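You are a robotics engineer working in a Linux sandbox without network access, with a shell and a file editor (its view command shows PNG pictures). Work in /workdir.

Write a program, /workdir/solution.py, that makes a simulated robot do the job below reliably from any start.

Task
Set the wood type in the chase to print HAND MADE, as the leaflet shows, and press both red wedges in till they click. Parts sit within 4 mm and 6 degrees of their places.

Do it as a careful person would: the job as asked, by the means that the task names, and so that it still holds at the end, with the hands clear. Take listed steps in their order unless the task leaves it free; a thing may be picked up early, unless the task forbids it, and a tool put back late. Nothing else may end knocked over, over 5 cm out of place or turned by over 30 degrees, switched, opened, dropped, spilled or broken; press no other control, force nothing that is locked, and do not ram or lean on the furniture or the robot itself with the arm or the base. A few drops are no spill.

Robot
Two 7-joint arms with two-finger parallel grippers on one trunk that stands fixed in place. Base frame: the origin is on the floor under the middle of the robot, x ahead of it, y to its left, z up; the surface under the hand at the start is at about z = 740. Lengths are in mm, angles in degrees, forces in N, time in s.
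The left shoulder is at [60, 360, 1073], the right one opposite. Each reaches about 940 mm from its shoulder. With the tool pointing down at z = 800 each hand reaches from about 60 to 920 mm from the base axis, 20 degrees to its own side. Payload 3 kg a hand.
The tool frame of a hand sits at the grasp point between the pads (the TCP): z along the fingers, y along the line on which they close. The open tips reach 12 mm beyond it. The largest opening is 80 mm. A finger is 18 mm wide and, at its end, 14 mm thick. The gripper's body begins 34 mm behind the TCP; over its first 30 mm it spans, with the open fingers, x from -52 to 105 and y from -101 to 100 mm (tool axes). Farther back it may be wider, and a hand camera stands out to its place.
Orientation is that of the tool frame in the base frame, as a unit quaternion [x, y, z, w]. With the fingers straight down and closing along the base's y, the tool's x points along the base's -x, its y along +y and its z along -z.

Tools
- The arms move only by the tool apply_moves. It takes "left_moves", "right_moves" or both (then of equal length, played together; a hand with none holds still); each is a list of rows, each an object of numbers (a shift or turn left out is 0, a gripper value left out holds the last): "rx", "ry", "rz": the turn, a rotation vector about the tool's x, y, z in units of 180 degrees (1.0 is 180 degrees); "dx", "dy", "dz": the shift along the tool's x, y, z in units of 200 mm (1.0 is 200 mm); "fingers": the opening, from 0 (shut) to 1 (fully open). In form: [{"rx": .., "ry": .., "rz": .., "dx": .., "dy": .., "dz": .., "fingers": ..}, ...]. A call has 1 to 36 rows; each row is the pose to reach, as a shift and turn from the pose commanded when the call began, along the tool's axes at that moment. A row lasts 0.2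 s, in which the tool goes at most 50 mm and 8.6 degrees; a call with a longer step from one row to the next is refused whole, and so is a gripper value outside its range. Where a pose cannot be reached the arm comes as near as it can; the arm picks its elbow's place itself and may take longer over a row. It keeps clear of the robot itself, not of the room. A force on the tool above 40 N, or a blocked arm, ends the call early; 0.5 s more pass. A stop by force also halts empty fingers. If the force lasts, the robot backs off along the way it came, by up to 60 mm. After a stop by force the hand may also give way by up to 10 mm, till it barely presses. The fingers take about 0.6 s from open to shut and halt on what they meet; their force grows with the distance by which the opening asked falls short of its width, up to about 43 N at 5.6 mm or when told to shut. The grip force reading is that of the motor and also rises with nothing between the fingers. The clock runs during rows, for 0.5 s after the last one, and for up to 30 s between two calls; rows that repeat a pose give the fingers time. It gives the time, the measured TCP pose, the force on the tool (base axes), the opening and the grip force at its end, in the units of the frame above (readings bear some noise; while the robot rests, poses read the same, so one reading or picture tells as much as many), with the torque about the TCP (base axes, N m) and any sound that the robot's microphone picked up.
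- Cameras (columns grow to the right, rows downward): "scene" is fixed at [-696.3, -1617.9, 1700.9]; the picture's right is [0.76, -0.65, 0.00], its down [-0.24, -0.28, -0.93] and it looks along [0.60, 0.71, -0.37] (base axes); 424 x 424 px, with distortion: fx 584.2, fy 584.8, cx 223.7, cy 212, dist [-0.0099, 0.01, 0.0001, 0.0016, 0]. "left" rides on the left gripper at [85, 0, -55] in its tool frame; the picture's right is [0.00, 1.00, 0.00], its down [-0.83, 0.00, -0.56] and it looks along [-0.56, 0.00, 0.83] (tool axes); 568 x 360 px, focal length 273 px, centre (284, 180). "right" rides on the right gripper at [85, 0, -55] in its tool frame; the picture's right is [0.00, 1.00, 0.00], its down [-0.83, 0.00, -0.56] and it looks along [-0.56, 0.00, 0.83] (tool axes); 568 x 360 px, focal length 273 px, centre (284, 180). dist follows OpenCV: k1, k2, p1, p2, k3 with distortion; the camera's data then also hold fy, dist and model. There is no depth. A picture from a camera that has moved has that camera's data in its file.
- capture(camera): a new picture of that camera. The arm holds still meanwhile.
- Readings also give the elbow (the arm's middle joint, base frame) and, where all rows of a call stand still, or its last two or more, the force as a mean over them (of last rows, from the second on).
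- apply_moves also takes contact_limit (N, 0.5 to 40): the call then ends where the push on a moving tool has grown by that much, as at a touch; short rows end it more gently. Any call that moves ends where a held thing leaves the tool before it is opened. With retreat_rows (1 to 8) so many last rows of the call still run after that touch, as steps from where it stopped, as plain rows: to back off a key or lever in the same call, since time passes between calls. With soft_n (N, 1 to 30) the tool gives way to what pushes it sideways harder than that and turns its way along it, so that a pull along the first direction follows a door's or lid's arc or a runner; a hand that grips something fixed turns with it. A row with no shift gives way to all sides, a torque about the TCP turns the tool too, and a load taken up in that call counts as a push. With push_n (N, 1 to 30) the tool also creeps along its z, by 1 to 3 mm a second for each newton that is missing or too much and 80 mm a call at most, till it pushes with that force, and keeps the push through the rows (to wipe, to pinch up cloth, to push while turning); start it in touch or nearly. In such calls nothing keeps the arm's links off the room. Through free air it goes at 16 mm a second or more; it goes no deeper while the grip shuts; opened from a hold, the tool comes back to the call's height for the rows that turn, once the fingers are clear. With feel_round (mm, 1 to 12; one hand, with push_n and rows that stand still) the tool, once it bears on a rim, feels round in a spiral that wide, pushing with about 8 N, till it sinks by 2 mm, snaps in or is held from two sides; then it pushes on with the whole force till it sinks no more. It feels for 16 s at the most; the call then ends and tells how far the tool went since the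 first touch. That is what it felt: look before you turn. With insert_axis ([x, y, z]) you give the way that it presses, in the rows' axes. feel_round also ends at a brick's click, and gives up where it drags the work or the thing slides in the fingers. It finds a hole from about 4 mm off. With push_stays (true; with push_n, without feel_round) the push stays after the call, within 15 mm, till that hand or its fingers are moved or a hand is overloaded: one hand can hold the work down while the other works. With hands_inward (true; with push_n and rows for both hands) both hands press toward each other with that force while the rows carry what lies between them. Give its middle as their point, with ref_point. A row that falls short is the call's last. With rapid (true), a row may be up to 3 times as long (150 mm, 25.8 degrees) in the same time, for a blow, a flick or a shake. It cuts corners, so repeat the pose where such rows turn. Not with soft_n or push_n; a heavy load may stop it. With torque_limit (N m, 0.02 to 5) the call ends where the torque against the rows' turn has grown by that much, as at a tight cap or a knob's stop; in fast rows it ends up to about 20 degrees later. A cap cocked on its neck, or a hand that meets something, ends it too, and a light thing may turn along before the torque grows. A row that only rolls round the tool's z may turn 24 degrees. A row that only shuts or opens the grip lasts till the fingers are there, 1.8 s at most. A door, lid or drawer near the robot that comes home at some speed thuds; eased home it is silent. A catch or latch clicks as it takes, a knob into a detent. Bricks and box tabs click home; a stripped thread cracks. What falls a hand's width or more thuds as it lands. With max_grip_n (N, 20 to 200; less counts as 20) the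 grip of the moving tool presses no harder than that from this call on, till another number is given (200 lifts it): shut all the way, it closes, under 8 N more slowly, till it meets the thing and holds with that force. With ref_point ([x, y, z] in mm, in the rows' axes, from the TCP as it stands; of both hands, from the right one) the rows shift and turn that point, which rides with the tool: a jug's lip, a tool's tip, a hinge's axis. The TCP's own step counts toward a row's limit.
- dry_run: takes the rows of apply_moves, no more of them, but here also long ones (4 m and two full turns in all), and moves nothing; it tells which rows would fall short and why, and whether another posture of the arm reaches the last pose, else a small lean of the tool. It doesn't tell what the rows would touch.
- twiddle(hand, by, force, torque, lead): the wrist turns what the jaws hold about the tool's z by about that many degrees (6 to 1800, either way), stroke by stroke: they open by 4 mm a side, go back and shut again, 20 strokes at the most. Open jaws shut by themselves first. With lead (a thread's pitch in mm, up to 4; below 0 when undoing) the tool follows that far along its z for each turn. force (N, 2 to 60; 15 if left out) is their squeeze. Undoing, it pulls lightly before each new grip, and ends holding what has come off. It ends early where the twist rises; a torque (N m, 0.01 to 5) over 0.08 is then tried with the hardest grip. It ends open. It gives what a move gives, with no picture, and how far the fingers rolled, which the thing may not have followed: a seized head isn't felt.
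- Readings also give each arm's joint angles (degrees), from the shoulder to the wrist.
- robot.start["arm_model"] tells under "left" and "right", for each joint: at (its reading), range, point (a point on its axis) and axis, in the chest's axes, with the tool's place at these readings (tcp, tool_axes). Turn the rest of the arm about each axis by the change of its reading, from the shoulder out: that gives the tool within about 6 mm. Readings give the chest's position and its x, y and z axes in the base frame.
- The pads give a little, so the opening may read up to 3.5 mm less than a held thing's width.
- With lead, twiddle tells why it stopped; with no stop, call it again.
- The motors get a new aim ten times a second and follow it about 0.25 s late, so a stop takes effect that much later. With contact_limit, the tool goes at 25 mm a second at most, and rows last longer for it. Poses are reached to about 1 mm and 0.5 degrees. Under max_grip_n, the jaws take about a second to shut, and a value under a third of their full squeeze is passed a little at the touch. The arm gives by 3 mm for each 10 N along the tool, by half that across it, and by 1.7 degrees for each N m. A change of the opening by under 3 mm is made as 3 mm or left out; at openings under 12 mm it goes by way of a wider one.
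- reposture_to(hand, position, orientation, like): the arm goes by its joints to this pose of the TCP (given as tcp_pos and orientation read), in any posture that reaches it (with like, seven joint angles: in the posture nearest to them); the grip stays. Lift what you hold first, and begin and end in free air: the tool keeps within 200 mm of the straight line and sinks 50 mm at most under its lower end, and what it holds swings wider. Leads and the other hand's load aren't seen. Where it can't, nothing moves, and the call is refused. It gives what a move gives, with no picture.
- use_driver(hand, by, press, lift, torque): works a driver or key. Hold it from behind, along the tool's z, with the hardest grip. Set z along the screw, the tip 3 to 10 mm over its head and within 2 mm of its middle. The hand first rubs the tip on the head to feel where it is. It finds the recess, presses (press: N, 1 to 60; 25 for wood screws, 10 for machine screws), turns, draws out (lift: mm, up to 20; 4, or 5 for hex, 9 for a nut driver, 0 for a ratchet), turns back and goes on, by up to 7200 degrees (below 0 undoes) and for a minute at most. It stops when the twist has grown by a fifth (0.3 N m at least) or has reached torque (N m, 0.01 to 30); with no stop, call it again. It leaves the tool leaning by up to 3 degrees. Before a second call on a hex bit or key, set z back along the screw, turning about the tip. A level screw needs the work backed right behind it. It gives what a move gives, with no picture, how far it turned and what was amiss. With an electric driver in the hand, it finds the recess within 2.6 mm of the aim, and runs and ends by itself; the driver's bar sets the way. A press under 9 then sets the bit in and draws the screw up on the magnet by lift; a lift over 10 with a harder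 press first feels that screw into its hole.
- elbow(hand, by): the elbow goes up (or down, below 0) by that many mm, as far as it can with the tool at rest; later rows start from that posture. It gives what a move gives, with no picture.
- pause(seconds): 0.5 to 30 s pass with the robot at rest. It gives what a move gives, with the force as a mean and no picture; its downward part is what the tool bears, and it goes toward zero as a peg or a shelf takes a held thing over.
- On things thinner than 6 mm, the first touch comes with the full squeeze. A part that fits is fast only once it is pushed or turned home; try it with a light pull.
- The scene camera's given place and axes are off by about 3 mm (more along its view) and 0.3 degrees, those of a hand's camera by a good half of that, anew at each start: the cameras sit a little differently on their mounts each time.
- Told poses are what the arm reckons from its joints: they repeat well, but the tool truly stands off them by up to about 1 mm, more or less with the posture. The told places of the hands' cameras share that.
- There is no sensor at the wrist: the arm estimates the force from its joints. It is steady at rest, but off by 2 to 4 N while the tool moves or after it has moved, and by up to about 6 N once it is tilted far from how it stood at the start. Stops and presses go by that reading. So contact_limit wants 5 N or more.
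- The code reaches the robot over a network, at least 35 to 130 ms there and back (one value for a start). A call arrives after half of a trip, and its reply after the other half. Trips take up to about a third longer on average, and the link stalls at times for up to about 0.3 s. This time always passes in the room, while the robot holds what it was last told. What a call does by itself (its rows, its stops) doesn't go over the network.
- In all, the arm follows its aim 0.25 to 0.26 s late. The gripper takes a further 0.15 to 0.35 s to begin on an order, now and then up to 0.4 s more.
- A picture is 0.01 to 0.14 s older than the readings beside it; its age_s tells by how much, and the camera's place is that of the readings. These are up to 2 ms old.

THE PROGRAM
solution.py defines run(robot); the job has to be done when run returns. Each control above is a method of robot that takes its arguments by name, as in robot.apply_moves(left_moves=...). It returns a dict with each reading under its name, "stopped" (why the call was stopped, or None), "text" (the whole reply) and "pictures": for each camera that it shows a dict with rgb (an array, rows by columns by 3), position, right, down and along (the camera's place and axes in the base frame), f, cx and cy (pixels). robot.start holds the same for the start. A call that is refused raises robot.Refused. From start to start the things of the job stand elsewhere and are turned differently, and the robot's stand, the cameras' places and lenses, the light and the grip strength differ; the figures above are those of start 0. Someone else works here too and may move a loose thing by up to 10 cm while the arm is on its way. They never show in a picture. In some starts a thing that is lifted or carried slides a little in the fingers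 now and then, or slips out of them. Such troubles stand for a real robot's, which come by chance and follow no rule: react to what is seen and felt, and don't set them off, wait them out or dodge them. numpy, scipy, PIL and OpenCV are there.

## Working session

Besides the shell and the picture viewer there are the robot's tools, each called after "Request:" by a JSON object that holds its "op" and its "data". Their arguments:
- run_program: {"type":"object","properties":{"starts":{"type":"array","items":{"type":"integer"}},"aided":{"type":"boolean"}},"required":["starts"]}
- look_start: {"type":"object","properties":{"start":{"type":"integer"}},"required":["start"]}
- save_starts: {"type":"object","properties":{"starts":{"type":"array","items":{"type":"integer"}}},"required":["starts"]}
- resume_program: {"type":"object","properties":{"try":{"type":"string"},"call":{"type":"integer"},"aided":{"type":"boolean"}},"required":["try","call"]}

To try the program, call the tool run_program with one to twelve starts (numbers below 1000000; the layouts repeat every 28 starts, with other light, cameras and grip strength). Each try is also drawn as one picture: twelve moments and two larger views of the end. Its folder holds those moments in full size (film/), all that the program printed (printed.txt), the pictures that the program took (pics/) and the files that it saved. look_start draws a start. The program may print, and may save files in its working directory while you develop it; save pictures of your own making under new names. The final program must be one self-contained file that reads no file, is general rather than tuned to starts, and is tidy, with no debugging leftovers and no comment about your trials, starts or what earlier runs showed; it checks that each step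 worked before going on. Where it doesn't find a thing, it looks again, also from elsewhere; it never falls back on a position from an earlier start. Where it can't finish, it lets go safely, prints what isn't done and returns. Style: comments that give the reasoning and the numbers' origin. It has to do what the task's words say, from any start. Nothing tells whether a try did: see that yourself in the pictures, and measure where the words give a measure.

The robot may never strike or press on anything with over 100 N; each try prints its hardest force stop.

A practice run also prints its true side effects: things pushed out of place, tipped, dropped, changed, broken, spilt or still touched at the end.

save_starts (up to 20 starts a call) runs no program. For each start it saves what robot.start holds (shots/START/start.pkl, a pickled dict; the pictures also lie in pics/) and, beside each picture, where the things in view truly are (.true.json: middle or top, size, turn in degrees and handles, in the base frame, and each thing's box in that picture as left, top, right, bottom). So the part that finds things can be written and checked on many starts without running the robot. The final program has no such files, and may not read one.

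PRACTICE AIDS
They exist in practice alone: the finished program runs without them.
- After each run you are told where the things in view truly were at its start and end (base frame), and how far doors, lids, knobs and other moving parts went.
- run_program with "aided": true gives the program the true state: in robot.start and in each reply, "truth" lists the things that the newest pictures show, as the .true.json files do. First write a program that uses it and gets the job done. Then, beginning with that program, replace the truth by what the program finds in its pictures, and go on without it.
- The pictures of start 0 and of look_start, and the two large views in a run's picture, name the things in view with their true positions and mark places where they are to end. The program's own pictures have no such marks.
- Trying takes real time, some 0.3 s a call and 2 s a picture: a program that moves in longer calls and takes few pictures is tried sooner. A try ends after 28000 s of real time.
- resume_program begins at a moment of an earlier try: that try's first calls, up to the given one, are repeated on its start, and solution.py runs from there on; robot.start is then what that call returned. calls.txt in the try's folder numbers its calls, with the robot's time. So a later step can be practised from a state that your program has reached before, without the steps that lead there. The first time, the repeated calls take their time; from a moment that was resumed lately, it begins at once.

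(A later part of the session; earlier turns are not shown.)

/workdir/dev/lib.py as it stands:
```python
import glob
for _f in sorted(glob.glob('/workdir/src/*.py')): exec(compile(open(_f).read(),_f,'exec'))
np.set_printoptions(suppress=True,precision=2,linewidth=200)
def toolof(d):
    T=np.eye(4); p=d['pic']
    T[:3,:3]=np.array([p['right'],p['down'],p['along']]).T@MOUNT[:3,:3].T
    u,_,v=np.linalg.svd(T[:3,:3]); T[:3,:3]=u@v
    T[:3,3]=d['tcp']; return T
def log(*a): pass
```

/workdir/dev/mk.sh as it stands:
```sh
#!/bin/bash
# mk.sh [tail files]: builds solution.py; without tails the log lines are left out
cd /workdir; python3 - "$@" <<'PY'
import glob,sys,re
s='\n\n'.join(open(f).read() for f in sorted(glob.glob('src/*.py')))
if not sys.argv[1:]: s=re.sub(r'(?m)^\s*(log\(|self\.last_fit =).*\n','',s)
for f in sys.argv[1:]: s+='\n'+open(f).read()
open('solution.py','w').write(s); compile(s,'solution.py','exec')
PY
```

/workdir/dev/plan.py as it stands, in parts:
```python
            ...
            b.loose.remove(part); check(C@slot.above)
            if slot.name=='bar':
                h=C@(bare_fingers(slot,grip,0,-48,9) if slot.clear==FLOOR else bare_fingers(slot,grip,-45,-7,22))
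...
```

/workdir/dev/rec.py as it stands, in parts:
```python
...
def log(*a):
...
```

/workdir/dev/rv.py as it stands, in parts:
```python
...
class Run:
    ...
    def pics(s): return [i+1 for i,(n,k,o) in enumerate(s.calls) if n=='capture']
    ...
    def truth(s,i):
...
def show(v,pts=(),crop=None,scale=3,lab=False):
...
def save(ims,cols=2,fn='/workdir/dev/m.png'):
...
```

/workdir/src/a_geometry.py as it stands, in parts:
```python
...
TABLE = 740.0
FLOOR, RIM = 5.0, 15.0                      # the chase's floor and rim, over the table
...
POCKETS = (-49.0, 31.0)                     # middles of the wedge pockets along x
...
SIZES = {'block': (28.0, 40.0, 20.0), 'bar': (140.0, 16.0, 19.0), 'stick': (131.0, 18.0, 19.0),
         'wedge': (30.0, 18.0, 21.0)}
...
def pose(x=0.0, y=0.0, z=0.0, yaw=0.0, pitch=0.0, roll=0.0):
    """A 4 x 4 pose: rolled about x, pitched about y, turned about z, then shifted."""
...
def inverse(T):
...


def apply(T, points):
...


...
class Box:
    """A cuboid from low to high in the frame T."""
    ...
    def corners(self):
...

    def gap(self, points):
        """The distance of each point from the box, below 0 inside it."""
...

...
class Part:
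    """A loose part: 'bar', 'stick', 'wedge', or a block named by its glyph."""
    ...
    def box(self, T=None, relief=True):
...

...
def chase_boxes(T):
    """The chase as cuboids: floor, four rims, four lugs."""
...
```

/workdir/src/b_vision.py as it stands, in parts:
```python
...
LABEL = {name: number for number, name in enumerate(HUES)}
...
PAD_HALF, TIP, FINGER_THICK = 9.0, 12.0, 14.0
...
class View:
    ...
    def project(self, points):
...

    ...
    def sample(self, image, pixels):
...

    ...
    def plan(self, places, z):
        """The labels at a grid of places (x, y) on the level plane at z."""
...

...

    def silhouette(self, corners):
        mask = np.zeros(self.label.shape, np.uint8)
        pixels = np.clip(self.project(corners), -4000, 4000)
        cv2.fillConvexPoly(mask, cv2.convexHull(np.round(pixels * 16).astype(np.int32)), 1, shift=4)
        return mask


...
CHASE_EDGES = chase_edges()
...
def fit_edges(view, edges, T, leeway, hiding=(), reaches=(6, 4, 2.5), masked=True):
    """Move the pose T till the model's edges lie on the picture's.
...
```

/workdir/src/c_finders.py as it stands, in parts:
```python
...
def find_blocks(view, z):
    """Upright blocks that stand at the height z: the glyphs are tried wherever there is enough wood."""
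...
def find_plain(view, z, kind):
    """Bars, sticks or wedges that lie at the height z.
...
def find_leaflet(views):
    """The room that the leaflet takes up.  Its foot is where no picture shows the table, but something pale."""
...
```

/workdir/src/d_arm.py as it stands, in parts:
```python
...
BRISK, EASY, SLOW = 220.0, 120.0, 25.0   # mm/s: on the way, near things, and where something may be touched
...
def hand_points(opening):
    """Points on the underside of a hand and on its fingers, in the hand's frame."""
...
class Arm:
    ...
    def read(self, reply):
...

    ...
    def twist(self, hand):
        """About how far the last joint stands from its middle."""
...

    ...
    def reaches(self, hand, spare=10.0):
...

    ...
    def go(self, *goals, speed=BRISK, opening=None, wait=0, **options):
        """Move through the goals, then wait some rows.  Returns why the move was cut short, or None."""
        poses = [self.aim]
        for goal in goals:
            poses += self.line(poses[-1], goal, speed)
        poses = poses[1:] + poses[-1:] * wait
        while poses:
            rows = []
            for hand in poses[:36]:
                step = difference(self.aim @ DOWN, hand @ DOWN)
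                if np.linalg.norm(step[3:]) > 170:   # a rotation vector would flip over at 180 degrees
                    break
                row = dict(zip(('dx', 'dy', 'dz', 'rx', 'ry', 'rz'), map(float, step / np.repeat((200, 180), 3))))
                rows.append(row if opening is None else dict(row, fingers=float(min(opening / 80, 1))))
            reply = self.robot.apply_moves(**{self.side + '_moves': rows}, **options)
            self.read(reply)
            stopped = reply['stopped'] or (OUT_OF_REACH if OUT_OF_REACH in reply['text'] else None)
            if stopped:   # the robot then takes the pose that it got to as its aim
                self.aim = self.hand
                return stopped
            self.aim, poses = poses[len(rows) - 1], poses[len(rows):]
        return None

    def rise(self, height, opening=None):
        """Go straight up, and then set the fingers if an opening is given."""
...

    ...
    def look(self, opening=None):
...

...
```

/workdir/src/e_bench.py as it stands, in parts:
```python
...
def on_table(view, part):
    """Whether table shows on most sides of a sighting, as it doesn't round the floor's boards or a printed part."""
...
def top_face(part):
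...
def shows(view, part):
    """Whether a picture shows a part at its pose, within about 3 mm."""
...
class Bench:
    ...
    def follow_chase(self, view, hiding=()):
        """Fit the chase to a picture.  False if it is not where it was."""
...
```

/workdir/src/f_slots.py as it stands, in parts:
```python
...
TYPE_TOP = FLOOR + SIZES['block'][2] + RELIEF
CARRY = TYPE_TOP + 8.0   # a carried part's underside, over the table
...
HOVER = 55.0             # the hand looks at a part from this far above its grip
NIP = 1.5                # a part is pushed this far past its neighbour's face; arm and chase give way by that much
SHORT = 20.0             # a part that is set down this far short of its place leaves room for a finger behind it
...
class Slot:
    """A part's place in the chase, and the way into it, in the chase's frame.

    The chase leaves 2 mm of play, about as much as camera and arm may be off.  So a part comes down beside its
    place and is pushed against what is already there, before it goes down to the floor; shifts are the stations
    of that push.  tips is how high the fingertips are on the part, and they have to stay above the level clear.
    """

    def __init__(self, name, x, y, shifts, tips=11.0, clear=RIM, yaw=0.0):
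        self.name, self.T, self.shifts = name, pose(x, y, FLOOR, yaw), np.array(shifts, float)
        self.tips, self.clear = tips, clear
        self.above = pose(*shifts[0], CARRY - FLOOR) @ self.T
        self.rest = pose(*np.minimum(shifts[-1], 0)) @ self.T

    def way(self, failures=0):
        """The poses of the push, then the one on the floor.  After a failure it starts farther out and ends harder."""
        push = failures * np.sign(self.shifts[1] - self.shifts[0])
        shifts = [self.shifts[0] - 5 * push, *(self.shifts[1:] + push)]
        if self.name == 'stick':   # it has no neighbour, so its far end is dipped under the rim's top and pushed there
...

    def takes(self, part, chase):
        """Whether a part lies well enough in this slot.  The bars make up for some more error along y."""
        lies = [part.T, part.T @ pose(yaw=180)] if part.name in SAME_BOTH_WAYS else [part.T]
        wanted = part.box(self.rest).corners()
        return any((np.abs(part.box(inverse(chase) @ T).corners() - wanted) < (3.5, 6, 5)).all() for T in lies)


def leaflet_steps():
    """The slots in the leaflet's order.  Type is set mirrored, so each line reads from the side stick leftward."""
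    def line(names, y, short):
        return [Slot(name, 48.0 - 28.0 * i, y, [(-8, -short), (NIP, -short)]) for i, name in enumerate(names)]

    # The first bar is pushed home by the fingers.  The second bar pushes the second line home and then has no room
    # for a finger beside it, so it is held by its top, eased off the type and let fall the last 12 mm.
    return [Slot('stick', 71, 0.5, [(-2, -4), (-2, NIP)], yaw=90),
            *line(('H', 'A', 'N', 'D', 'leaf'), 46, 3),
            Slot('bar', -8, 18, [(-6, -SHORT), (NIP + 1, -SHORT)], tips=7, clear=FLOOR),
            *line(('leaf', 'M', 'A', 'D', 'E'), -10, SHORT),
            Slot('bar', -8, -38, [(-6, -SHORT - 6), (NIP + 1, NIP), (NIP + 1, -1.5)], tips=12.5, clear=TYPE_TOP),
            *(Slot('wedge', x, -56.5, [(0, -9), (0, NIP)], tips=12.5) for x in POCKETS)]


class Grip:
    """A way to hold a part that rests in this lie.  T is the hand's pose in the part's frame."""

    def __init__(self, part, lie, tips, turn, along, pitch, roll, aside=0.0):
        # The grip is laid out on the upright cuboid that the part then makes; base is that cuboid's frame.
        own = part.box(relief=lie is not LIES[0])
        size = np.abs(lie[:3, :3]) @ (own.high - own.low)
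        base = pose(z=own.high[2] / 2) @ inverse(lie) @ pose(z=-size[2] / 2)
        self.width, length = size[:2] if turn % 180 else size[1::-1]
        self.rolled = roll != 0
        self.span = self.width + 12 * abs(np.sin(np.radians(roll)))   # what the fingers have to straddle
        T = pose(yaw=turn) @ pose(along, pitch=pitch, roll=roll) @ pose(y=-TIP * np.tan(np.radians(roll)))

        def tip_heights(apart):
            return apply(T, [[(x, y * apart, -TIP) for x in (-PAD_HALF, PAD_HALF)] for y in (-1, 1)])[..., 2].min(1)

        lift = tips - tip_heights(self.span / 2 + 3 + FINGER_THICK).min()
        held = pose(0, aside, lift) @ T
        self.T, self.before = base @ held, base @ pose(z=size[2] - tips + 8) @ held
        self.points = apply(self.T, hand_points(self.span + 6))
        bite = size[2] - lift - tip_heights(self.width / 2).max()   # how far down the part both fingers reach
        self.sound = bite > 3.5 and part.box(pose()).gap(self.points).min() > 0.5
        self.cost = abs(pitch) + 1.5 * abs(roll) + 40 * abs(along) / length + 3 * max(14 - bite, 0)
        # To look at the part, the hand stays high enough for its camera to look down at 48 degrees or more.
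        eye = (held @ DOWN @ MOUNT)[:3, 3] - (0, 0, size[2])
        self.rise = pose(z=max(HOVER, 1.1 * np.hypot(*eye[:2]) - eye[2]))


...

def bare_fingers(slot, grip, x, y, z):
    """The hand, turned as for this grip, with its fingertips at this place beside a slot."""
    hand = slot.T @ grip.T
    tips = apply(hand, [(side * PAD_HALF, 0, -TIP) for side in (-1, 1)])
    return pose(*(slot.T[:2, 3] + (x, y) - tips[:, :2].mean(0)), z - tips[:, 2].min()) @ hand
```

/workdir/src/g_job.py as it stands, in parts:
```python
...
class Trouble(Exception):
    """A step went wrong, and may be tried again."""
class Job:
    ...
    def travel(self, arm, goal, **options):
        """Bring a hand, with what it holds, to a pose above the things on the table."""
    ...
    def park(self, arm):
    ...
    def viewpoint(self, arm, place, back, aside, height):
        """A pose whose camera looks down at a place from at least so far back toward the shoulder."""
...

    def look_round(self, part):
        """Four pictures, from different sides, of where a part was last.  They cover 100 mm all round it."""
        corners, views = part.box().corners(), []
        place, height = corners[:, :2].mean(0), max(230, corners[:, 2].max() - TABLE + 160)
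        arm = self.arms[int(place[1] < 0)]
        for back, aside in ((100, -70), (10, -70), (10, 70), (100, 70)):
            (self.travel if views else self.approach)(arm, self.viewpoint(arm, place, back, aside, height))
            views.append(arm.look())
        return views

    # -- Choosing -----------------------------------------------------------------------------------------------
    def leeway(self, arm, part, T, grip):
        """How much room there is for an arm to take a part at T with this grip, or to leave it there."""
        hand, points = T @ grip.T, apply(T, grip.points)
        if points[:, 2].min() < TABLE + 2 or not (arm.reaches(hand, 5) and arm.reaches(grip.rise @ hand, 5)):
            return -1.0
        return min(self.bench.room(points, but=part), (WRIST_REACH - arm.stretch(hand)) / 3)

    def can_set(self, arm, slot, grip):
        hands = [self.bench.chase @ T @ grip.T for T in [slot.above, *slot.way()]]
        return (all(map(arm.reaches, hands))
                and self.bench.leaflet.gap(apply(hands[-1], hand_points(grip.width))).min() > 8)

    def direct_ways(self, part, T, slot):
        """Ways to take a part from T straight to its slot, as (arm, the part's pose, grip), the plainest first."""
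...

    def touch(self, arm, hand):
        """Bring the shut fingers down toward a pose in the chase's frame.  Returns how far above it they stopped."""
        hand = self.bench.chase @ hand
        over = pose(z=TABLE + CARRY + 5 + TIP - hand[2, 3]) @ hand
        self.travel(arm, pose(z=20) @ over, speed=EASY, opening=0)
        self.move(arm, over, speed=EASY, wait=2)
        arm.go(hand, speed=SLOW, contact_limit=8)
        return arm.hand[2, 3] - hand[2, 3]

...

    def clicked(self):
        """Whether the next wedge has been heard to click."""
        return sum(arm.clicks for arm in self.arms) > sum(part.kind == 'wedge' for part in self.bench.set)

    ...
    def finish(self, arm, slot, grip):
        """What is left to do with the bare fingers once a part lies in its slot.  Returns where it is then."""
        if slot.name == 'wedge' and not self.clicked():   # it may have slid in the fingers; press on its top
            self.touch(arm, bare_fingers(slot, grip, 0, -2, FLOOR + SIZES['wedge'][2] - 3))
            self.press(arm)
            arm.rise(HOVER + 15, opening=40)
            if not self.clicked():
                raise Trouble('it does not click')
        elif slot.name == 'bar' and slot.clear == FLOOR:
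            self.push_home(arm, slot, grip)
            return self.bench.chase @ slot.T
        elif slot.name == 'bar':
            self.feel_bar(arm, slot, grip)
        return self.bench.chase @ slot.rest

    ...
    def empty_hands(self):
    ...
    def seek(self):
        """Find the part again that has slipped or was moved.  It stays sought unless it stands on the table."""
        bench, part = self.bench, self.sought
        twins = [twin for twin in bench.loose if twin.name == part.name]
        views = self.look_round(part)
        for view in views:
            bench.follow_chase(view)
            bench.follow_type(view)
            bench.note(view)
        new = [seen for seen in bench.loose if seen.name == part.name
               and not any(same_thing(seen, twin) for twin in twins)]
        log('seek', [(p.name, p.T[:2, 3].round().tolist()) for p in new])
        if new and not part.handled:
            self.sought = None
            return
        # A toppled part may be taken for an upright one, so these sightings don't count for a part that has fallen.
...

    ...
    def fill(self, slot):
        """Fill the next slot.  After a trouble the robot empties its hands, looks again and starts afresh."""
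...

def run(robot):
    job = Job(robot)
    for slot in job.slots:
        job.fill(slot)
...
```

```bash
cd /workdir && python3 - <<'EOF'
def sub(fn, a, b, n=1):
    s=open(fn).read(); assert s.count(a)>=1, (fn,a); open(fn,'w').write(s.replace(a,b,n))
def between(fn,a,b,new):
    s=open(fn).read(); i=s.index(a); j=s.index(b,i) if b else len(s); open(fn,'w').write(s[:i]+new+s[j:])
f='src/f_slots.py'
sub(f,'''    of that push.  tips is how high the fingertips are on the part, and they have to stay above the level clear.
    """

    def __init__(self, name, x, y, shifts, tips=11.0, clear=RIM, yaw=0.0):
''','''    of that push.  tips is how high the fingertips are on the part, and they have to stay above the level clear.
    touch is where the shut fingers come down afterwards, from the middle of the part's underside.
    """

    def __init__(self, name, x, y, shifts, tips=11.0, clear=RIM, yaw=0.0, touch=None):
''')
sub(f,"self.tips, self.clear = tips, clear","self.tips, self.clear, self.touch = tips, clear, touch")
sub(f,'''    def takes(self''','''    def touching(self, grip):
        """The hand, turned as for this grip, with its lowest fingertip at the place to be touched."""
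        hand = self.T @ grip.T
        tips = apply(hand, [(side * PAD_HALF, 0, -TIP) for side in (-1, 1)])
        return pose(*(self.T[:3, 3] + self.touch - (*tips[:, :2].mean(0), tips[:, 2].min()))) @ hand

    def takes(self''')
between(f,"    return [Slot('stick'","\n\nclass Grip",'''    behind = -SIZES['bar'][1] / 2 - FINGER_THICK - SHORT - 6
    return [Slot('stick', 71, 0.5, [(-2, -4), (-2, NIP)], yaw=90),
            *line(('H', 'A', 'N', 'D', 'leaf'), 46, 3),
            Slot('bar', -8, 18, [(-6, -SHORT), (NIP + 1, -SHORT)], tips=7, clear=FLOOR, touch=(0, behind, 4)),
            *line(('leaf', 'M', 'A', 'D', 'E'), -10, SHORT),
            Slot('bar', -8, -38, [(-6, -SHORT - 6), (NIP + 1, NIP), (NIP + 1, -1.5)], tips=12.5, clear=TYPE_TOP,
                 touch=(-45, -7, SIZES['bar'][2] - 2)),
            *(Slot('wedge', x, -56.5, [(0, -9), (0, NIP)], tips=12.5, touch=(0, -2, SIZES['wedge'][2] - 3))
              for x in POCKETS)]
''')
s=open(f).read(); open(f,'w').write(s[:s.index('\n\ndef bare_fingers')])
f='src/g_job.py'
sub(f,'''[slot.above, *slot.way()]]
        return (all(map(arm.reaches, hands))
                and self.bench.leaflet.gap(apply(hands[-1], hand_points(grip.width))).min() > 8)
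''','''[slot.above, *slot.way()]]
        hands += [self.bench.chase @ slot.touching(grip)] if slot.touch else []
        return all(arm.reaches(hand) and self.bench.leaflet.gap(apply(hand, hand_points(grip.width))).min() > 8
                   for hand in hands)
''')
between(f,'    def touch(','    def clicked','''    def touch(self, arm, slot, grip):
        """Bring the shut fingers down to a slot's place to be touched.  Returns how far above it they stopped."""
        hand = self.bench.chase @ slot.touching(grip)
        over = pose(z=TABLE + CARRY + 5 + TIP - hand[2, 3]) @ hand
        self.travel(arm, pose(z=20) @ over, speed=EASY, opening=0)
        self.move(arm, over, speed=EASY, wait=2)
        arm.go(hand, speed=SLOW, contact_limit=8)
        return arm.hand[2, 3] - hand[2, 3]

    def push_home(self, arm, slot, grip):
        """Push the first bar up to the first line with the back of the shut fingers, and ease off again."""
        if self.touch(arm, slot, grip) > 3.5:
            raise Trouble('something is in the way behind the bar')
        end, eased = (self.bench.chase @ pose(y=SHORT + 6 + y) @ slot.touching(grip) for y in (NIP, -3))
        self.move(arm, end, end, eased, speed=SLOW)
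        arm.rise(HOVER + 20, opening=40)

    def feel_bar(self, arm, slot, grip):
        """Feel whether the second bar has fallen to the floor; its left end might have caught on the rim."""
        height = self.touch(arm, slot, grip) - 2
        log('bar height', height)
        arm.rise(HOVER + 5, opening=40)
        if height > 3.5:
            raise Trouble('it lies too high')

''')
sub(f,"self.touch(arm, bare_fingers(slot, grip, 0, -2, FLOOR + SIZES['wedge'][2] - 3))","self.touch(arm, slot, grip)")
between(f,'    def look_round(','    # -- Choosing','''    def look_round(self, box):
        """Up to four pictures of a thing's place, from different sides.  They cover 100 mm all round it."""
        place, height = box.corners()[:, :2].mean(0), max(230, box.corners()[:, 2].max() - TABLE + 160)
        arm, move = self.arms[int(place[1] < 0)], self.approach
        for back, aside in ((100, -70), (10, -70), (10, 70), (100, 70)):
            move(arm, self.viewpoint(arm, place, back, aside, height))
            move = self.travel
            yield arm.look()

''')
sub(f,"views = self.look_round(part)","views = list(self.look_round(part.box()))")
between(f,"\n\ndef run(",None,'''
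    def inspect(self):
        """The slots in which no picture of the locked chase shows the right part."""
        bench, doubtful = self.bench, self.slots
        for view in self.look_round(chase_boxes(bench.chase)[0]):
            bench.follow_chase(view)
            doubtful = [slot for slot in doubtful if not shows(view, Part(slot.name, bench.chase @ slot.T))]
            if not doubtful:
                break
        return doubtful

    def withdraw(self):
        """Put down whatever is still held, and take both hands away from the table."""
        for _ in range(3):
            try:
                self.empty_hands()
                for arm in self.arms:
                    self.park(arm)
                return
            except Trouble as trouble:
                print('While clearing the hands:', trouble)


def run(robot):
    job = Job(robot)
    try:
        for slot in job.slots:
            job.fill(slot)
        doubtful = [slot.name for slot in job.inspect()]
        print('Both wedges have clicked.', 'Not seen in place: ' + ', '.join(doubtful) if doubtful else 'All is in place.')
    except Trouble as trouble:
        undone = [slot.name for slot in job.slots[len(job.bench.set):]] or ['the last look']
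        print('Not done: %s (%s: %s).' % (', '.join(undone), undone[0], trouble))
    finally:
        job.withdraw()
''')
sub('src/d_arm.py','''            reply = self.robot.apply_moves(**{self.side + '_moves': rows}, **options)
''','''            try:
                reply = self.robot.apply_moves(**{self.side + '_moves': rows}, **options)
            except self.robot.Refused as refusal:
                return 'refused: %s' % refusal
''')
s=open('dev/plan.py').read(); i=s.index("            if slot.name=='bar'"); j=s.index("        except"); open('dev/plan.py','w').write(s[:i]+s[j:])
EOF
cat > dev/t3.py <<'EOF'

# development: lets parts fall on purpose, askew, on their way into the chase
import random as _random
_put_in = Job.put_in
def put_in(self, arm, slot):
    rnd = self.__dict__.setdefault('rnd', _random.Random(int(arm.robot.start['left_tcp_pos'][0] * 100)))
    todo = self.__dict__.setdefault('todo', set(rnd.sample([1, 2, 3, 4, 5, 7, 8, 9, 10, 11], 3) + [rnd.choice([6, 12]), rnd.choice([13, 14])]))
    n = len(self.bench.set)
    if n not in todo: return _put_in(self, arm, slot)
    todo.remove(n); part, grip = arm.load; bench = self.bench
    for _ in range(300):
        pitch, roll = (0, rnd.choice([0, 30, -30, 50])) if part.long else (rnd.choice([0, 0, 40, 55, -30]), rnd.choice([0, 0, 30]))
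        H = bench.chase @ pose(rnd.uniform(-110, 110), rnd.uniform(-95, 95), 0, rnd.uniform(0, 360)); H = H @ pose(pitch=pitch, roll=roll)
        low = min(apply(H, hand_points(70))[:, 2].min(), part.box(H @ inverse(grip.T)).corners()[:, 2].min())
        H = pose(z=TABLE + CARRY - low) @ H
        if arm.reaches(H, 30) and abs(arm.twist(H) - arm.twist(arm.aim)) < 120 and bench.leaflet.gap(apply(H, hand_points(80))).min() > 30: break
    log('INJECT', part.name, pitch, roll)
    arm.rise(40); self.travel(arm, pose(z=25) @ H, speed=EASY); arm.go(H, speed=EASY)
    arm.go(arm.aim, opening=grip.span + 30, wait=3); arm.go(arm.aim, opening=0, wait=3)
    raise Trouble('injected')
Job.put_in = put_in
EOF
cat > dev/sum.sh <<'EOF'
#!/bin/bash
# sum.sh NNN : troubles and doubtful checks in a batch
for d in /workdir/runs/$1_*; do echo "--- $(basename $d) $(head -c 200 $d/printed.txt | head -2)"; grep -hE "TROUBLE|INJECT|Error|^stray|^retrieve" $d/log.txt | grep -v injected | sed 's/; the commanded.*//' | cut -c1-130 | uniq | head -${2:-14}; awk '/^hold/ && $0 ~ /\] 0\.[0-6]/' $d/log.txt | cut -c1-120; done
EOF
dev/mk.sh dev/rec.py dev/t3.py && cd dev && timeout 300 python3 plan.py 7 9 13 14 16 11 | cut -c1-200
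```

```text
7 4s [720.  12.] 46 stick:r0[p-0 r0 l9.8]>l39 wedge:r0[p-0 r0 l36.6]>l31
9 0s [437.  26.] 62 
13 3s [636. -21.] -95 M:r0[p-0 r0 l23.1]>r15 D:r0[p-0 r0 l135.3]>r15
14 4s [609.  19.] -117 leaf:r0[p-0 r0 l23.4]>r15 A:l30[p30 r0 l8.2]>l15 E:l30[p30 r0 l9.9]>l15
16 5s [738.  86.] 174 H:l36[p30 r0 l5.3]>l15 D:r10[p-10 r0 l10.0]>l30 wedge:r0[p-0 r0 l40.1]>l31
11 0s [440.  62.] 88 
```

Request:
{"op": "run_program", "data": {"starts": [0,5,10,19], "aided": true}}

```text
start 0: the program ran to its end; ended at 741 s after 333 calls; force stops 0; side effects: none; picture: runs/017_start0/film.png
truly, at the start (base frame, mm): iron chase middle [589.0, -19.0, 747.0], turned -94.0 degrees; letter a block middle [421.0, -34.0, 752.0], turned -63.0 degrees; letter n block middle [658.0, 213.0, 752.0], turned 98.0 degrees; letter d block middle [771.0, -185.0, 752.0], turned 94.0 degrees; leaf block middle [713.0, 91.0, 752.0], turned 170.0 degrees; leaf block middle [432.0, -203.0, 752.0], turned -156.0 degrees; letter m block middle [713.0, -302.0, 752.0], turned 81.0 degrees; letter a block middle [544.0, 154.0, 752.0], turned 155.0 degrees; letter d block middle [771.0, 27.0, 752.0], turned 156.0 degrees; letter e block middle [735.0, 228.0, 752.0], turned -137.0 degrees; spacing bar middle [492.0, 423.0, 749.0], turned -17.0 degrees; spacing bar middle [624.0, 343.0, 749.0], turned 16.0 degrees; side stick middle [631.0, -209.0, 749.0], turned -171.0 degrees; locking wedge middle [780.0, -248.0, 750.0], turned -60.0 degrees; locking wedge middle [489.0, -235.0, 750.0], turned -162.0 degrees; letter t block middle [625.0, 165.0, 752.0], turned -88.0 degrees
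truly, at the end (base frame, mm): iron chase middle [589.0, -19.0, 747.0], turned -94.0 degrees; letter h block middle [628.0, -70.0, 757.0], turned 86.0 degrees; letter a block middle [630.0, -42.0, 757.0], turned -94.0 degrees; letter n block middle [632.0, -14.0, 757.0], turned 86.0 degrees; letter d block middle [771.0, -185.0, 752.0], turned 94.0 degrees; leaf block middle [713.0, 91.0, 752.0], turned 170.0 degrees; leaf block middle [432.0, -203.0, 752.0], turned -156.0 degrees; letter m block middle [713.0, -302.0, 752.0], turned 81.0 degrees; letter a block middle [544.0, 154.0, 752.0], turned 155.0 degrees; letter d block middle [769.0, 127.0, 752.0], turned 156.0 degrees; letter e block middle [735.0, 228.0, 752.0], turned -137.0 degrees; spacing bar middle [624.0, 343.0, 749.0], turned 16.0 degrees; side stick middle [585.0, -90.0, 754.0], turned 176.0 degrees; locking wedge middle [780.0, -248.0, 750.0], turned -60.0 degrees; locking wedge middle [489.0, -235.0, 750.0], turned -162.0 degrees; letter l block middle [545.0, -301.0, 752.0], turned -93.0 degrees
Not done: D, leaf, bar, leaf, M, A, D, E, bar, wedge, wedge (D: it has fallen where no grip reaches it).

start 5: the program ran to its end; ended at 1132 s after 578 calls; force stops 0; side effects: none; picture: runs/017_start5/film.png
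truly, at the start (base frame, mm): iron chase middle [438.0, 175.0, 747.0], turned -178.0 degrees; letter h block middle [685.0, 152.0, 752.0], turned -4.0 degrees; letter a block middle [763.0, -20.0, 752.0], turned 162.0 degrees; letter n block middle [417.0, 309.0, 752.0], turned -17.0 degrees; letter d block middle [535.0, -55.0, 752.0], turned -77.0 degrees; leaf block middle [486.0, 406.0, 752.0], turned -178.0 degrees; leaf block middle [564.0, -130.0, 752.0], turned -73.0 degrees; letter m block middle [690.0, -8.0, 752.0], turned -167.0 degrees; letter a block middle [641.0, 308.0, 752.0], turned 14.0 degrees; letter d block middle [370.0, -126.0, 752.0], turned -105.0 degrees; letter e block middle [791.0, 146.0, 752.0], turned -14.0 degrees; spacing bar middle [690.0, 396.0, 749.0], turned 163.0 degrees; spacing bar middle [754.0, 286.0, 749.0], turned 172.0 degrees; side stick middle [737.0, -197.0, 749.0], turned 66.0 degrees; locking wedge middle [652.0, 67.0, 750.0], turned -17.0 degrees; locking wedge middle [575.0, 80.0, 750.0], turned -58.0 degrees
truly, at the end (base frame, mm): iron chase middle [438.0, 175.0, 747.0], turned -178.0 degrees; letter h block middle [392.0, 127.0, 757.0], turned 2.0 degrees; letter a block middle [445.0, 204.0, 757.0], turned -178.0 degrees; letter n block middle [448.0, 129.0, 757.0], turned 2.0 degrees; letter d block middle [476.0, 130.0, 757.0], turned -178.0 degrees; leaf block middle [504.0, 131.0, 757.0], turned -178.0 degrees; leaf block middle [389.0, 204.0, 757.0], turned -178.0 degrees; letter m block middle [417.0, 203.0, 757.0], turned -178.0 degrees; letter a block middle [420.0, 128.0, 757.0], turned -178.0 degrees; letter d block middle [473.0, 206.0, 757.0], turned -178.0 degrees; letter e block middle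 [501.0, 206.0, 757.0], turned -178.0 degrees; spacing bar middle [447.0, 157.0, 754.0], turned 2.0 degrees; spacing bar middle [754.0, 286.0, 749.0], turned 172.0 degrees; side stick middle [367.0, 172.0, 754.0], turned 92.0 degrees; locking wedge middle [652.0, 67.0, 750.0], turned -17.0 degrees; locking wedge middle [575.0, 80.0, 750.0], turned -58.0 degrees
Not done: bar, wedge, wedge (bar: the fingers closed to 0.0 mm).

start 10: the program ran to its end; ended at 1139 s after 604 calls; force stops 0; side effects: none; picture: runs/017_start10/film.png
truly, at the start (base frame, mm): iron chase middle [555.0, 23.0, 747.0], turned -29.0 degrees; letter h block middle [616.0, 365.0, 752.0], turned -82.0 degrees; letter a block middle [610.0, -197.0, 752.0], turned 175.0 degrees; letter n block middle [623.0, 192.0, 752.0], turned 73.0 degrees; letter d block middle [780.0, -364.0, 752.0], turned -125.0 degrees; leaf block middle [739.0, 98.0, 752.0], turned 148.0 degrees; leaf block middle [754.0, 8.0, 752.0], turned 127.0 degrees; letter m block middle [699.0, -148.0, 752.0], turned -153.0 degrees; letter a block middle [777.0, 230.0, 752.0], turned -25.0 degrees; letter d block middle [669.0, -244.0, 752.0], turned -143.0 degrees; letter e block middle [819.0, 95.0, 752.0], turned 161.0 degrees; spacing bar middle [751.0, 351.0, 749.0], turned -69.0 degrees; spacing bar middle [860.0, 277.0, 749.0], turned -57.0 degrees; side stick middle [867.0, -362.0, 749.0], turned -68.0 degrees; locking wedge middle [805.0, -107.0, 750.0], turned 69.0 degrees; locking wedge middle [839.0, -24.0, 750.0], turned 10.0 degrees
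truly, at the end (base frame, mm): iron chase middle [556.0, 23.0, 747.0], turned -29.0 degrees; letter h block middle [620.0, 40.0, 757.0], turned 151.0 degrees; letter a block middle [596.0, 53.0, 757.0], turned -29.0 degrees; letter n block middle [571.0, 67.0, 757.0], turned -29.0 degrees; letter d block middle [520.0, 31.0, 757.0], turned -29.0 degrees; leaf block middle [522.0, 94.0, 757.0], turned -29.0 degrees; leaf block middle [593.0, -10.0, 757.0], turned -29.0 degrees; letter m block middle [569.0, 4.0, 757.0], turned -29.0 degrees; letter a block middle [544.0, 18.0, 757.0], turned -29.0 degrees; letter d block middle [547.0, 80.0, 757.0], turned -29.0 degrees; letter e block middle [495.0, 45.0, 757.0], turned -29.0 degrees; spacing bar middle [558.0, 42.0, 754.0], turned 151.0 degrees; spacing bar middle [529.0, -6.0, 754.0], turned -29.0 degrees; side stick middle [619.0, -11.0, 754.0], turned 61.0 degrees; locking wedge middle [486.0, -3.0, 756.0], turned -29.0 degrees; locking wedge middle [556.0, -42.0, 756.0], turned -29.0 degrees
Both wedges have clicked. All is in place.

start 19: the program ran to its end; ended at 1343 s after 725 calls; force stops 0; side effects: none; picture: runs/017_start19/film.png
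truly, at the start (base frame, mm): iron chase middle [651.0, 125.0, 747.0], turned -81.0 degrees; letter h block middle [857.0, 414.0, 752.0], turned -122.0 degrees; letter a block middle [584.0, -281.0, 752.0], turned -83.0 degrees; letter n block middle [670.0, 342.0, 752.0], turned 66.0 degrees; letter d block middle [651.0, -126.0, 752.0], turned 19.0 degrees; leaf block middle [502.0, 283.0, 752.0], turned -57.0 degrees; leaf block middle [491.0, 64.0, 752.0], turned -31.0 degrees; letter m block middle [535.0, -137.0, 752.0], turned 107.0 degrees; letter a block middle [729.0, 448.0, 752.0], turned -61.0 degrees; letter d block middle [782.0, -268.0, 752.0], turned -170.0 degrees; letter e block middle [819.0, 116.0, 752.0], turned 172.0 degrees; spacing bar middle [576.0, 430.0, 749.0], turned -29.0 degrees; spacing bar middle [786.0, 290.0, 749.0], turned -99.0 degrees; side stick middle [820.0, -149.0, 749.0], turned -72.0 degrees; locking wedge middle [738.0, -59.0, 750.0], turned -89.0 degrees; locking wedge middle [694.0, -41.0, 750.0], turned -21.0 degrees
truly, at the end (base frame, mm): iron chase middle [651.0, 124.0, 747.0], turned -81.0 degrees; letter h block middle [704.0, 84.0, 757.0], turned 99.0 degrees; letter a block middle [640.0, 131.0, 757.0], turned -81.0 degrees; letter n block middle [696.0, 139.0, 757.0], turned 99.0 degrees; letter d block middle [691.0, 167.0, 757.0], turned -81.0 degrees; leaf block middle [649.0, 75.0, 757.0], turned -81.0 degrees; leaf block middle [687.0, 195.0, 757.0], turned -81.0 degrees; letter m block middle [645.0, 103.0, 757.0], turned -81.0 degrees; letter a block middle [700.0, 112.0, 757.0], turned -81.0 degrees; letter d block middle [636.0, 158.0, 757.0], turned -81.0 degrees; letter e block middle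 [632.0, 186.0, 757.0], turned -81.0 degrees; spacing bar middle [612.0, 127.0, 754.0], turned -81.0 degrees; spacing bar middle [668.0, 135.0, 754.0], turned -81.0 degrees; side stick middle [663.0, 54.0, 754.0], turned 9.0 degrees; locking wedge middle [588.0, 164.0, 756.0], turned 98.0 degrees; locking wedge middle [600.0, 85.0, 756.0], turned -81.0 degrees
Both wedges have clicked. All is in place.
```

```bash
cd /workdir && dev/sum.sh 017 22 | cut -c1-125
```

```text
--- 017_start0 Not done: D, leaf, bar, leaf, M, A, D, E, bar, wedge, wedge (D: it has fallen where no grip reaches it).
INJECT A 40 0
stray A 0.86 [468.26 -75.03 755.27] [-1.    0.02 -0.1 ]
retrieve A right cost 30 [ 0.43 -0.02  0.9 ] [460.89 -26.17 744.79] [-0.34 -0.    0.94]
stray A 0.63 [459.94 -31.29 750.69] [0.02 0.02 1.  ]
TROUBLE N it is not to be seen
INJECT N -30 0
stray N 0.45 [642.41  25.51 760.93] [-0.1   0.28  0.96]
retrieve N right cost 16 [0.11 0.1  0.99] [730. -30. 740.] [0. 0. 1.]
TROUBLE D the fingers closed to 0.0 mm
stray D 0.75 [874.23 -27.78 786.99] [-0.99 -0.06 -0.11]
TROUBLE D it has fallen where no grip reaches it
stray D 0.81 [879.07 -14.32 781.73] [ 0.89 -0.3  -0.35]
TROUBLE D it has fallen where no grip reaches it
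stray D 0.82 [882.76 -14.34 777.18] [ 0.91 -0.33 -0.26]
TROUBLE D it has fallen where no grip reaches it
stray D 0.82 [878.87 -14.9  781.9 ] [ 0.89 -0.28 -0.37]
TROUBLE D it has fallen where no grip reaches it
stray D 0.83 [878.34 -14.82 782.86] [ 0.89 -0.28 -0.35]
TROUBLE D it has fallen where no grip reaches it
stray D 0.83 [882.88 -14.32 776.54] [ 0.91 -0.34 -0.22]
TROUBLE D it has fallen where no grip reaches it
stray D 0.81 [877.83 -14.78 782.58] [ 0.88 -0.3  -0.37]
--- 017_start10 Both wedges have clicked. All is in place.
INJECT H 0 0
stray H 0.98 [679.36 -62.21 753.81] [ 0.05  0.04 -1.  ]
retrieve H right cost 30 [0.45 0.04 0.89] [719.37 -56.76 759.48] [ 0.97  0.   -0.26]
stray H 0.97 [728.59 -59.72 754.91] [ 1.    0.01 -0.08]
retrieve H right cost 0 [0.08 0.01 1.  ] [688.99 -56.68 754.  ] [1. 0. 0.]
stray H 0.96 [698.48 -59.45 755.28] [ 1.    0.02 -0.08]
retrieve H right cost 38 [0.42 0.02 0.91] [726.22 -58.9  744.79] [0.34 0.   0.94]
stray H 0.63 [732.85 -60.83 750.45] [-0.03  0.    1.  ]
INJECT bar 0 0
stray bar 0.97 [586.91 137.72 749.7 ] [0.   1.   0.01]
retrieve bar left cost 62 [-0.65  0.01  0.76] [613.4  141.13 810.  ] [-1.  0. -0.]
stray bar 0.93 [612.58 151.05 811.01] [-1. -0.  0.]
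retrieve bar left cost 20 [ 0.35 -0.    0.94] [608.93 153.07 781.8 ] [-0.34  0.   -0.94]
stray bar 0.96 [611.96 147.   750.41] [-0.    0.03  1.  ]
INJECT M 55 30
stray M 0.56 [480.78   3.71 767.12] [-0.79  0.42  0.44]
retrieve M right cost 46 [ 0.01 -0.42  0.91] [490.7  -91.87 742.43] [-0.17 -0.    0.98]
TROUBLE M the chase is not where it was
INJECT A 0 0
stray A 0.48 [528.59  35.3  764.72] [0.03 0.69 0.73]
retrieve A left cost 6 [-0.69  0.03  0.73] [430.  90. 740.] [0. 0. 1.]
INJECT wedge 40 0
--- 017_start19 Both wedges have clicked. All is in place.
INJECT leaf 40 30
stray leaf 0.73 [724.99  25.09 759.02] [-0.23 -0.33  0.91]
retrieve leaf right cost 6 [-0.33  0.23  0.91] [610. -30. 740.] [0. 0. 1.]
INJECT bar 0 -30
stray bar 0.90 [661.91  99.75 768.29] [-0.18 -0.05  0.98]
retrieve bar right cost 22 [-0.18 -0.05  0.98] [520. 120. 740.] [0. 0. 1.]
INJECT leaf 40 0
stray leaf 0.70 [613.96  96.89 759.35] [-0.47 -0.05  0.88]
retrieve leaf left cost 45 [ 0.05 -0.31  0.95] [520.  90. 740.] [0. 0. 1.]
INJECT D 40 30
stray D 0.88 [666.84 -63.54 761.93] [-0.03  1.   -0.02]
retrieve D right cost 20 [0.36 0.03 0.93] [666.9  -87.57 746.84] [-0.    0.34  0.94]
stray D 0.97 [671.05 -87.42 752.53] [-0.11  0.05 -0.99]
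retrieve D right cost 30 [0.45 0.11 0.89] [661.32 -82.73 763.69] [-0.    0.98 -0.17]
stray D 0.90 [665.09 -85.32 760.63] [-0.   -1.   -0.06]
retrieve D right cost 20 [ 0.4  -0.    0.92] [636.91 -87.57 746.84] [ 0.   -0.34  0.94]
stray D 0.60 [642.87 -91.7  750.27] [0.01 0.   1.  ]
INJECT wedge -30 0
stray wedge 0.91 [757.95 104.93 751.27] [ 0.    0.03 -1.  ]
retrieve wedge left cost 0 [0.03 0.   1.  ] [610. -30. 761.] [-0.  0. -1.]
stray wedge 0.88 [611.18 -30.22 750.24] [-0.   -0.02  1.  ]
TROUBLE wedge it does not click
--- 017_start5 Not done: bar, wedge, wedge (bar: the fingers closed to 0.0 mm).
INJECT A 55 0
stray A 0.94 [448.53  56.96 753.14] [-0.05 -0.01 -1.  ]
retrieve A right cost 39 [0.46 0.01 0.89] [449.92  35.16 757.78] [-0.98 -0.   -0.17]
stray A 0.95 [454.78  32.76 754.7 ] [-1.   -0.01 -0.06]
retrieve A right cost 38 [0.4  0.01 0.92] [456.48  31.75 744.79] [-0.34 -0.    0.94]
stray A 0.57 [461.41  29.6  750.15] [0.   0.01 1.  ]
INJECT leaf 40 0
stray leaf 0.98 [438.31 332.08 751.98] [-0.03 -0.05 -1.  ]
retrieve leaf right cost 30 [ 0.46 -0.03  0.89] [438.37 322.37 763.69] [ 0.   -0.98 -0.17]
stray leaf 0.76 [437.85 326.5  760.77] [-0.   -1.   -0.01]
retrieve leaf left cost 10 [ 0.18 -0.    0.98] [434.21 326.08 750.  ] [ 0.   -0.5   0.87]
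stray leaf 0.62 [430.38 331.78 750.1 ] [-0.01 -0.    1.  ]
INJECT E 40 0
stray E 0.91 [316.72 187.59 755.19] [ 0.99 -0.01 -0.1 ]
retrieve E left cost 38 [ 0.44 -0.01  0.9 ] [401.36 303.69 744.79] [0.34 0.   0.94]
stray E 0.57 [400.09 296.93 750.22] [0.01 0.   1.  ]
TROUBLE bar it is no longer where it was
stray bar 0.80 [180.63 -22.17 752.79] [0.   0.78 0.62]
TROUBLE bar it has fallen where no grip reaches it
stray bar 0.92 [181.76  19.21 752.81] [0.   0.7  0.72]
retrieve bar right cost 60 [0.   0.41 0.91] [400.  30. 740.] [0. 0. 1.]
TROUBLE bar the fingers closed to 0.0 mm
```

```bash
cd /workdir && grep -nE "^(==|seek|TROUBLE|stray|hold|seat|shows)" runs/017_start19/log.txt | tail -32 | head -18 | cut -c1-130; grep -n -B3 "chase is not" runs/017_start10/log.txt | cut -c1-200; grep -nE -B1 -A1 "^seek|^==" runs/017_start5/log.txt | grep -A7 "bar left\|bar right" | sed -n 8,20p | cut -c1-120; cd dev; python3 - <<'EOF'
from rv import *
r=Run('017_start19'); print([ (t[0],t[1],t[3]['tilt']) for i in r.pics()[-20:] for t in r.truth(i) if t[0]=='wedge' and t[3]['tilt']])
EOF
```

```text
734:TROUBLE wedge it does not click
743:seek []
744:stray wedge 0.41 [588.76 165.16 756.65] [ 0.1  -0.07 -0.99]
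764:seek [('wedge', [521.0, 120.0])]
765:stray wedge 0.89 [520.   119.78 751.2 ] [-0.    0.02 -1.  ]
790:seek [('wedge', [519.0, 118.0])]
791:stray wedge 0.90 [518.82 120.37 755.32] [ 1.   -0.    0.01]
816:seek [('wedge', [520.0, 121.0])]
817:stray wedge 0.88 [519.75 121.3  752.49] [-0.05 -0.02  1.  ]
818:== wedge left [519.73 121.31] cost 16 None
828:hold wedge [-0.03 -0.12  0.06  0.08  0.02 -0.02] 0.91 [577.93 164.32 775.6 ]
832:seat wedge lowest 5.5 [ 0.3 -0.  -0.1] chase 0.79 [650.38 125.3  740.22] -80.9
837:shows wedge 28 1.00
838:== wedge left [696.27 -42.42] cost 16 None
849:hold wedge [-0.02  0.2   0.21 -0.13  0.01 -0.01] 0.98 [590.44  84.36 775.65]
853:seat wedge lowest 5.5 [ 0.2 -0.   0.4] chase 0.69 [650.16 124.53 739.88] -81.4
858:shows wedge 28 1.00
861:shows stick 132 0.99
428-   #363 t720 r n19 [552.0, -8.1, 799.5] F [-1.0, -0.7, 0.1] w 39.0 j [51, 35, -15, 114, 16, 33, 54]  
429-   #364 pic [556.0, 23.0] -29.0 h 48,46,17 y0; a 20,45,17 y0; n -8,46,17 y0; leaf -65,46,17 y0; leaf 47,-31,17 y0; m 12,-30,48 y0; d -37,46,17 y0; bar -9,18,14 y0; stick 71,0,14 y-90
430-hold M [ 0.3   0.02  0.85 -0.02  0.55  0.02] 1.00 [552.22  -8.42 777.42]
431:TROUBLE M the chase is not where it was
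268-   #225 pic [438.0, 175.0] -178.0 h 48,46,17 y0; n -8,46,17 y0; d -36,46,17 y0; leaf -64,46,17 y0; a 20,46,17 y0; ba
--
471:== bar left [194.41  25.34] cost 22 None
472-   #392 t708 l swing [194.6, 25.4, 850.0] j [64, -2, 4, 163, 0, 19, -22] 
--
483-   #402 pic [438.0, 175.0] -178.0 h 48,46,17 y0; a -8,-29,17 y0; n -8,46,17 y0; d -36,46,17 y0; leaf -64,46,17 y0; l
484:seek []
485-stray bar 0.80 [180.63 -22.17 752.79] [0.   0.78 0.62]
--
496-   #412 pic [438.0, 175.0] -178.0 h 48,46,17 y0; a -8,-29,17 y0; n -8,46,17 y0; d -36,46,17 y0; leaf -64,46,17 y0; l
[('wedge', array([589., 164., 755.]), 180), ('wedge', array([518., 120., 755.]), 90), ('wedge', array([518., 120., 755.]), 90), ('wedge', array([518., 120., 755.]), 90), ('wedge', array([518., 120., 755.]), 90)]
```

```bash
cd /workdir && grep -n "^stray E\|^seek" runs/017_start5/log.txt | tail -8 | head -5 | cut -c1-100; cd dev; python3 - <<'EOF'
from rv import *
r=Run('017_start5'); ims=[]
for i in r.pics():
    if i>392: break
    v=r.view(i)
    if v.eye[0]<420:
        f=[p for p in find_plain(v,TABLE,'bar') if p.T[0,3]<260]
        if f: print(i,[(p.T[:2,3].round(),round(p.score,2),on_table(v,p)) for p in f]); 
        if f and any(on_table(v,p) for p in f) and len(ims)<1: ims.append(show(v,[(top_face(p),(255,255,0)) for p in f],scale=1))
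r=Run('017_start10'); v=r.view(364,40); C=pose(556,23,TABLE,-29)
ims.append(show(v,[(apply(C,CHASE_EDGES.points),(255,255,0))],scale=1)); save(ims,2)
print(fit_edges(v,CHASE_EDGES,C,(4,4,.8,.25,.25,2),chase_boxes(C)[1:],(10,6,3,2))[1:])
EOF
```

```text
573:seek []
593:seek [('bar', [195.0, -255.0])]
615:seek []
635:seek [('bar', [195.0, -254.0])]
656:seek []
349 [(array([195., -13.]), 0.63, np.True_)]
351 [(array([194.,  25.]), 0.56, np.True_)]
(0.36684782608695654, array([0.27, 0.2 , 0.18, 0.23, 0.16, 0.17]))
```

View /workdir/dev/m.png

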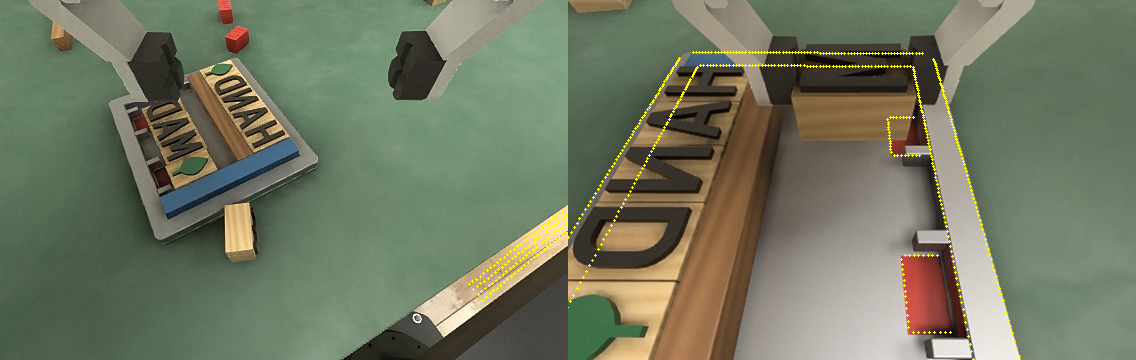

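```bash
cd /workdir && python3 - <<'EOF'
def sub(fn, a, b, n=1):
    s=open(fn).read(); assert s.count(a)>=1, (fn,a); open(fn,'w').write(s.replace(a,b,n))
def between(fn,a,b,new):
    s=open(fn).read(); i=s.index(a); j=s.index(b,i) if b else len(s); open(fn,'w').write(s[:i]+new+s[j:])
sub('src/b_vision.py','''    def silhouette(self, corners):''','''    def table_top(self):
        """The table's outline, filled.  It keeps the floor's boards from being taken for wooden parts."""
        mask = cv2.erode(np.uint8(self.label == LABEL['table']), np.ones((7, 7)))
        if mask.any():
            cv2.fillConvexPoly(mask, cv2.convexHull(cv2.findNonZero(mask)), 1)
        return mask

    def silhouette(self, corners):''')
EOF
cd dev; cat > x11.py <<'EOF'
from rv import *
import glob,os
from collections import Counter
c=Counter()
for run in sys.argv[1:]:
    r=Run(run); L=find_leaflet([r.view(i) for i in r.pics()[:8]])
    for i in r.pics():
        v=r.view(i)
        if v.eye[2]<TABLE+140: continue
        tr=r.truth(i); ch=[t for t in tr if t[0]=='chase']; m=v.table_top()
        for p in find_blocks(v,TABLE)+[p for k in ('bar','stick','wedge') for p in find_plain(v,TABLE,k)]:
            if ch and Box(pose(*ch[0][1][:2],TABLE,ch[0][2]),(-95,-81,-5),(95,81,15)).gap(p.T[:3,3])<0 or L.gap(p.T[:3,3])<0: continue
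            real=any(t[0]==p.name and np.linalg.norm(t[1][:2]-p.T[:2,3])<20 for t in tr)
            k=(real,bool(on_table(v,p)),bool(v.sample(m,v.project(p.T[None,None,:3,3]))[0,0]==1)); c[k]+=1
            if k not in((True,True,True),(False,False,False)): print(run,i,p.name,p.T[:2,3].round(),'%.2f'%p.score,k,v.project(p.T[:3,3]).round())
print(c)
EOF
sed -i '1i import sys' x11.py; (python3 x11.py 017_start5 2>&1 | tail -14 >/tmp/a) & python3 x11.py 017_start19 015_start12 | tail -22; wait; cat /tmp/a
python3 - <<'EOF'
from rv import *
r=Run('017_start10'); v=r.view(364,40); b=Bench(); C=b.chase=pose(556,23,TABLE,-29); S=leaflet_steps()
b.set=[Part(s.name,s.rest) for s in S[:8]]; b.set[6].T=S[6].T
held=Part('M',pose(552.2,-8.4,777.4,-29))
print(b.follow_chase(v,[held.box()]),b.last_fit)
EOF
```

```text
015_start12 15 bar [ 700. -783.] 0.70 (False, True, False) [ 26. 303.]
015_start12 15 bar [ 716. -801.] 0.53 (False, True, False) [ 17. 312.]
015_start12 17 L [ 597. -351.] 0.92 (False, True, True) [128. 240.]
015_start12 19 L [ 596. -352.] 0.94 (False, True, True) [92. 30.]
015_start12 19 T [674. 114.] 0.90 (False, True, True) [494. 101.]
015_start12 21 L [ 595. -352.] 0.92 (False, True, True) [328.  29.]
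015_start12 61 L [ 596. -351.] 0.88 (False, True, True) [300. 299.]
015_start12 65 L [ 597. -350.] 0.95 (False, True, True) [147. 215.]
015_start12 67 L [ 596. -350.] 0.94 (False, True, True) [302. 214.]
015_start12 224 T [676. 115.] 0.95 (False, True, True) [284. 102.]
015_start12 226 T [676. 116.] 0.91 (False, True, True) [114. 102.]
015_start12 228 T [675. 116.] 0.90 (False, True, True) [112. 101.]
015_start12 230 T [675. 116.] 0.92 (False, True, True) [285. 101.]
015_start12 236 T [677. 115.] 0.88 (False, True, True) [230. 324.]
015_start12 238 T [676. 116.] 0.93 (False, True, True) [221. 153.]
015_start12 244 L [ 595. -351.] 0.87 (False, True, True) [361. 277.]
015_start12 248 L [ 597. -352.] 0.94 (False, True, True) [151.  87.]
015_start12 248 T [675. 114.] 0.87 (False, True, True) [530. 152.]
015_start12 250 L [ 595. -351.] 0.89 (False, True, True) [376.  86.]
015_start12 250 L [ 769. -809.] 0.71 (False, True, False) [ 25. 223.]
015_start12 250 L [ 659. -775.] 0.69 (False, True, False) [ 30. 141.]
Counter({(True, True, True): 264, (False, True, True): 102, (False, False, True): 43, (False, False, False): 10, (False, True, False): 5, (True, False, True): 1})
017_start5 120 T [624. 214.] 0.90 (False, True, True) [493. 132.]
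017_start5 122 T [626. 215.] 0.88 (False, True, True) [472. 153.]
017_start5 223 T [628. 215.] 0.88 (False, True, True) [248. 323.]
017_start5 244 T [627. 215.] 0.88 (False, True, True) [254. 326.]
017_start5 264 T [628. 215.] 0.90 (False, True, True) [254. 326.]
017_start5 349 bar [195. -13.] 0.63 (False, True, False) [ 51. 107.]
017_start5 351 bar [194.  25.] 0.56 (False, True, False) [73. 53.]
017_start5 429 bar [ 194. -250.] 0.62 (False, True, False) [178. 312.]
017_start5 456 bar [ 193. -258.] 0.60 (False, True, False) [177. 311.]
017_start5 489 bar [ 194. -255.] 0.68 (False, True, False) [178. 313.]
017_start5 523 bar [ 194. -254.] 0.62 (False, True, False) [177. 314.]
017_start5 550 bar [ 193. -254.] 0.68 (False, True, False) [178. 313.]
017_start5 570 bar [ 194. -255.] 0.61 (False, True, False) [178. 312.]
Counter({(True, True, True): 129, (False, False, False): 91, (False, True, True): 14, (False, True, False): 10})
True (0.5849056603773585, array([0.27, 0.2 , 0.18, 0.24, 0.16, 0.17]))
```

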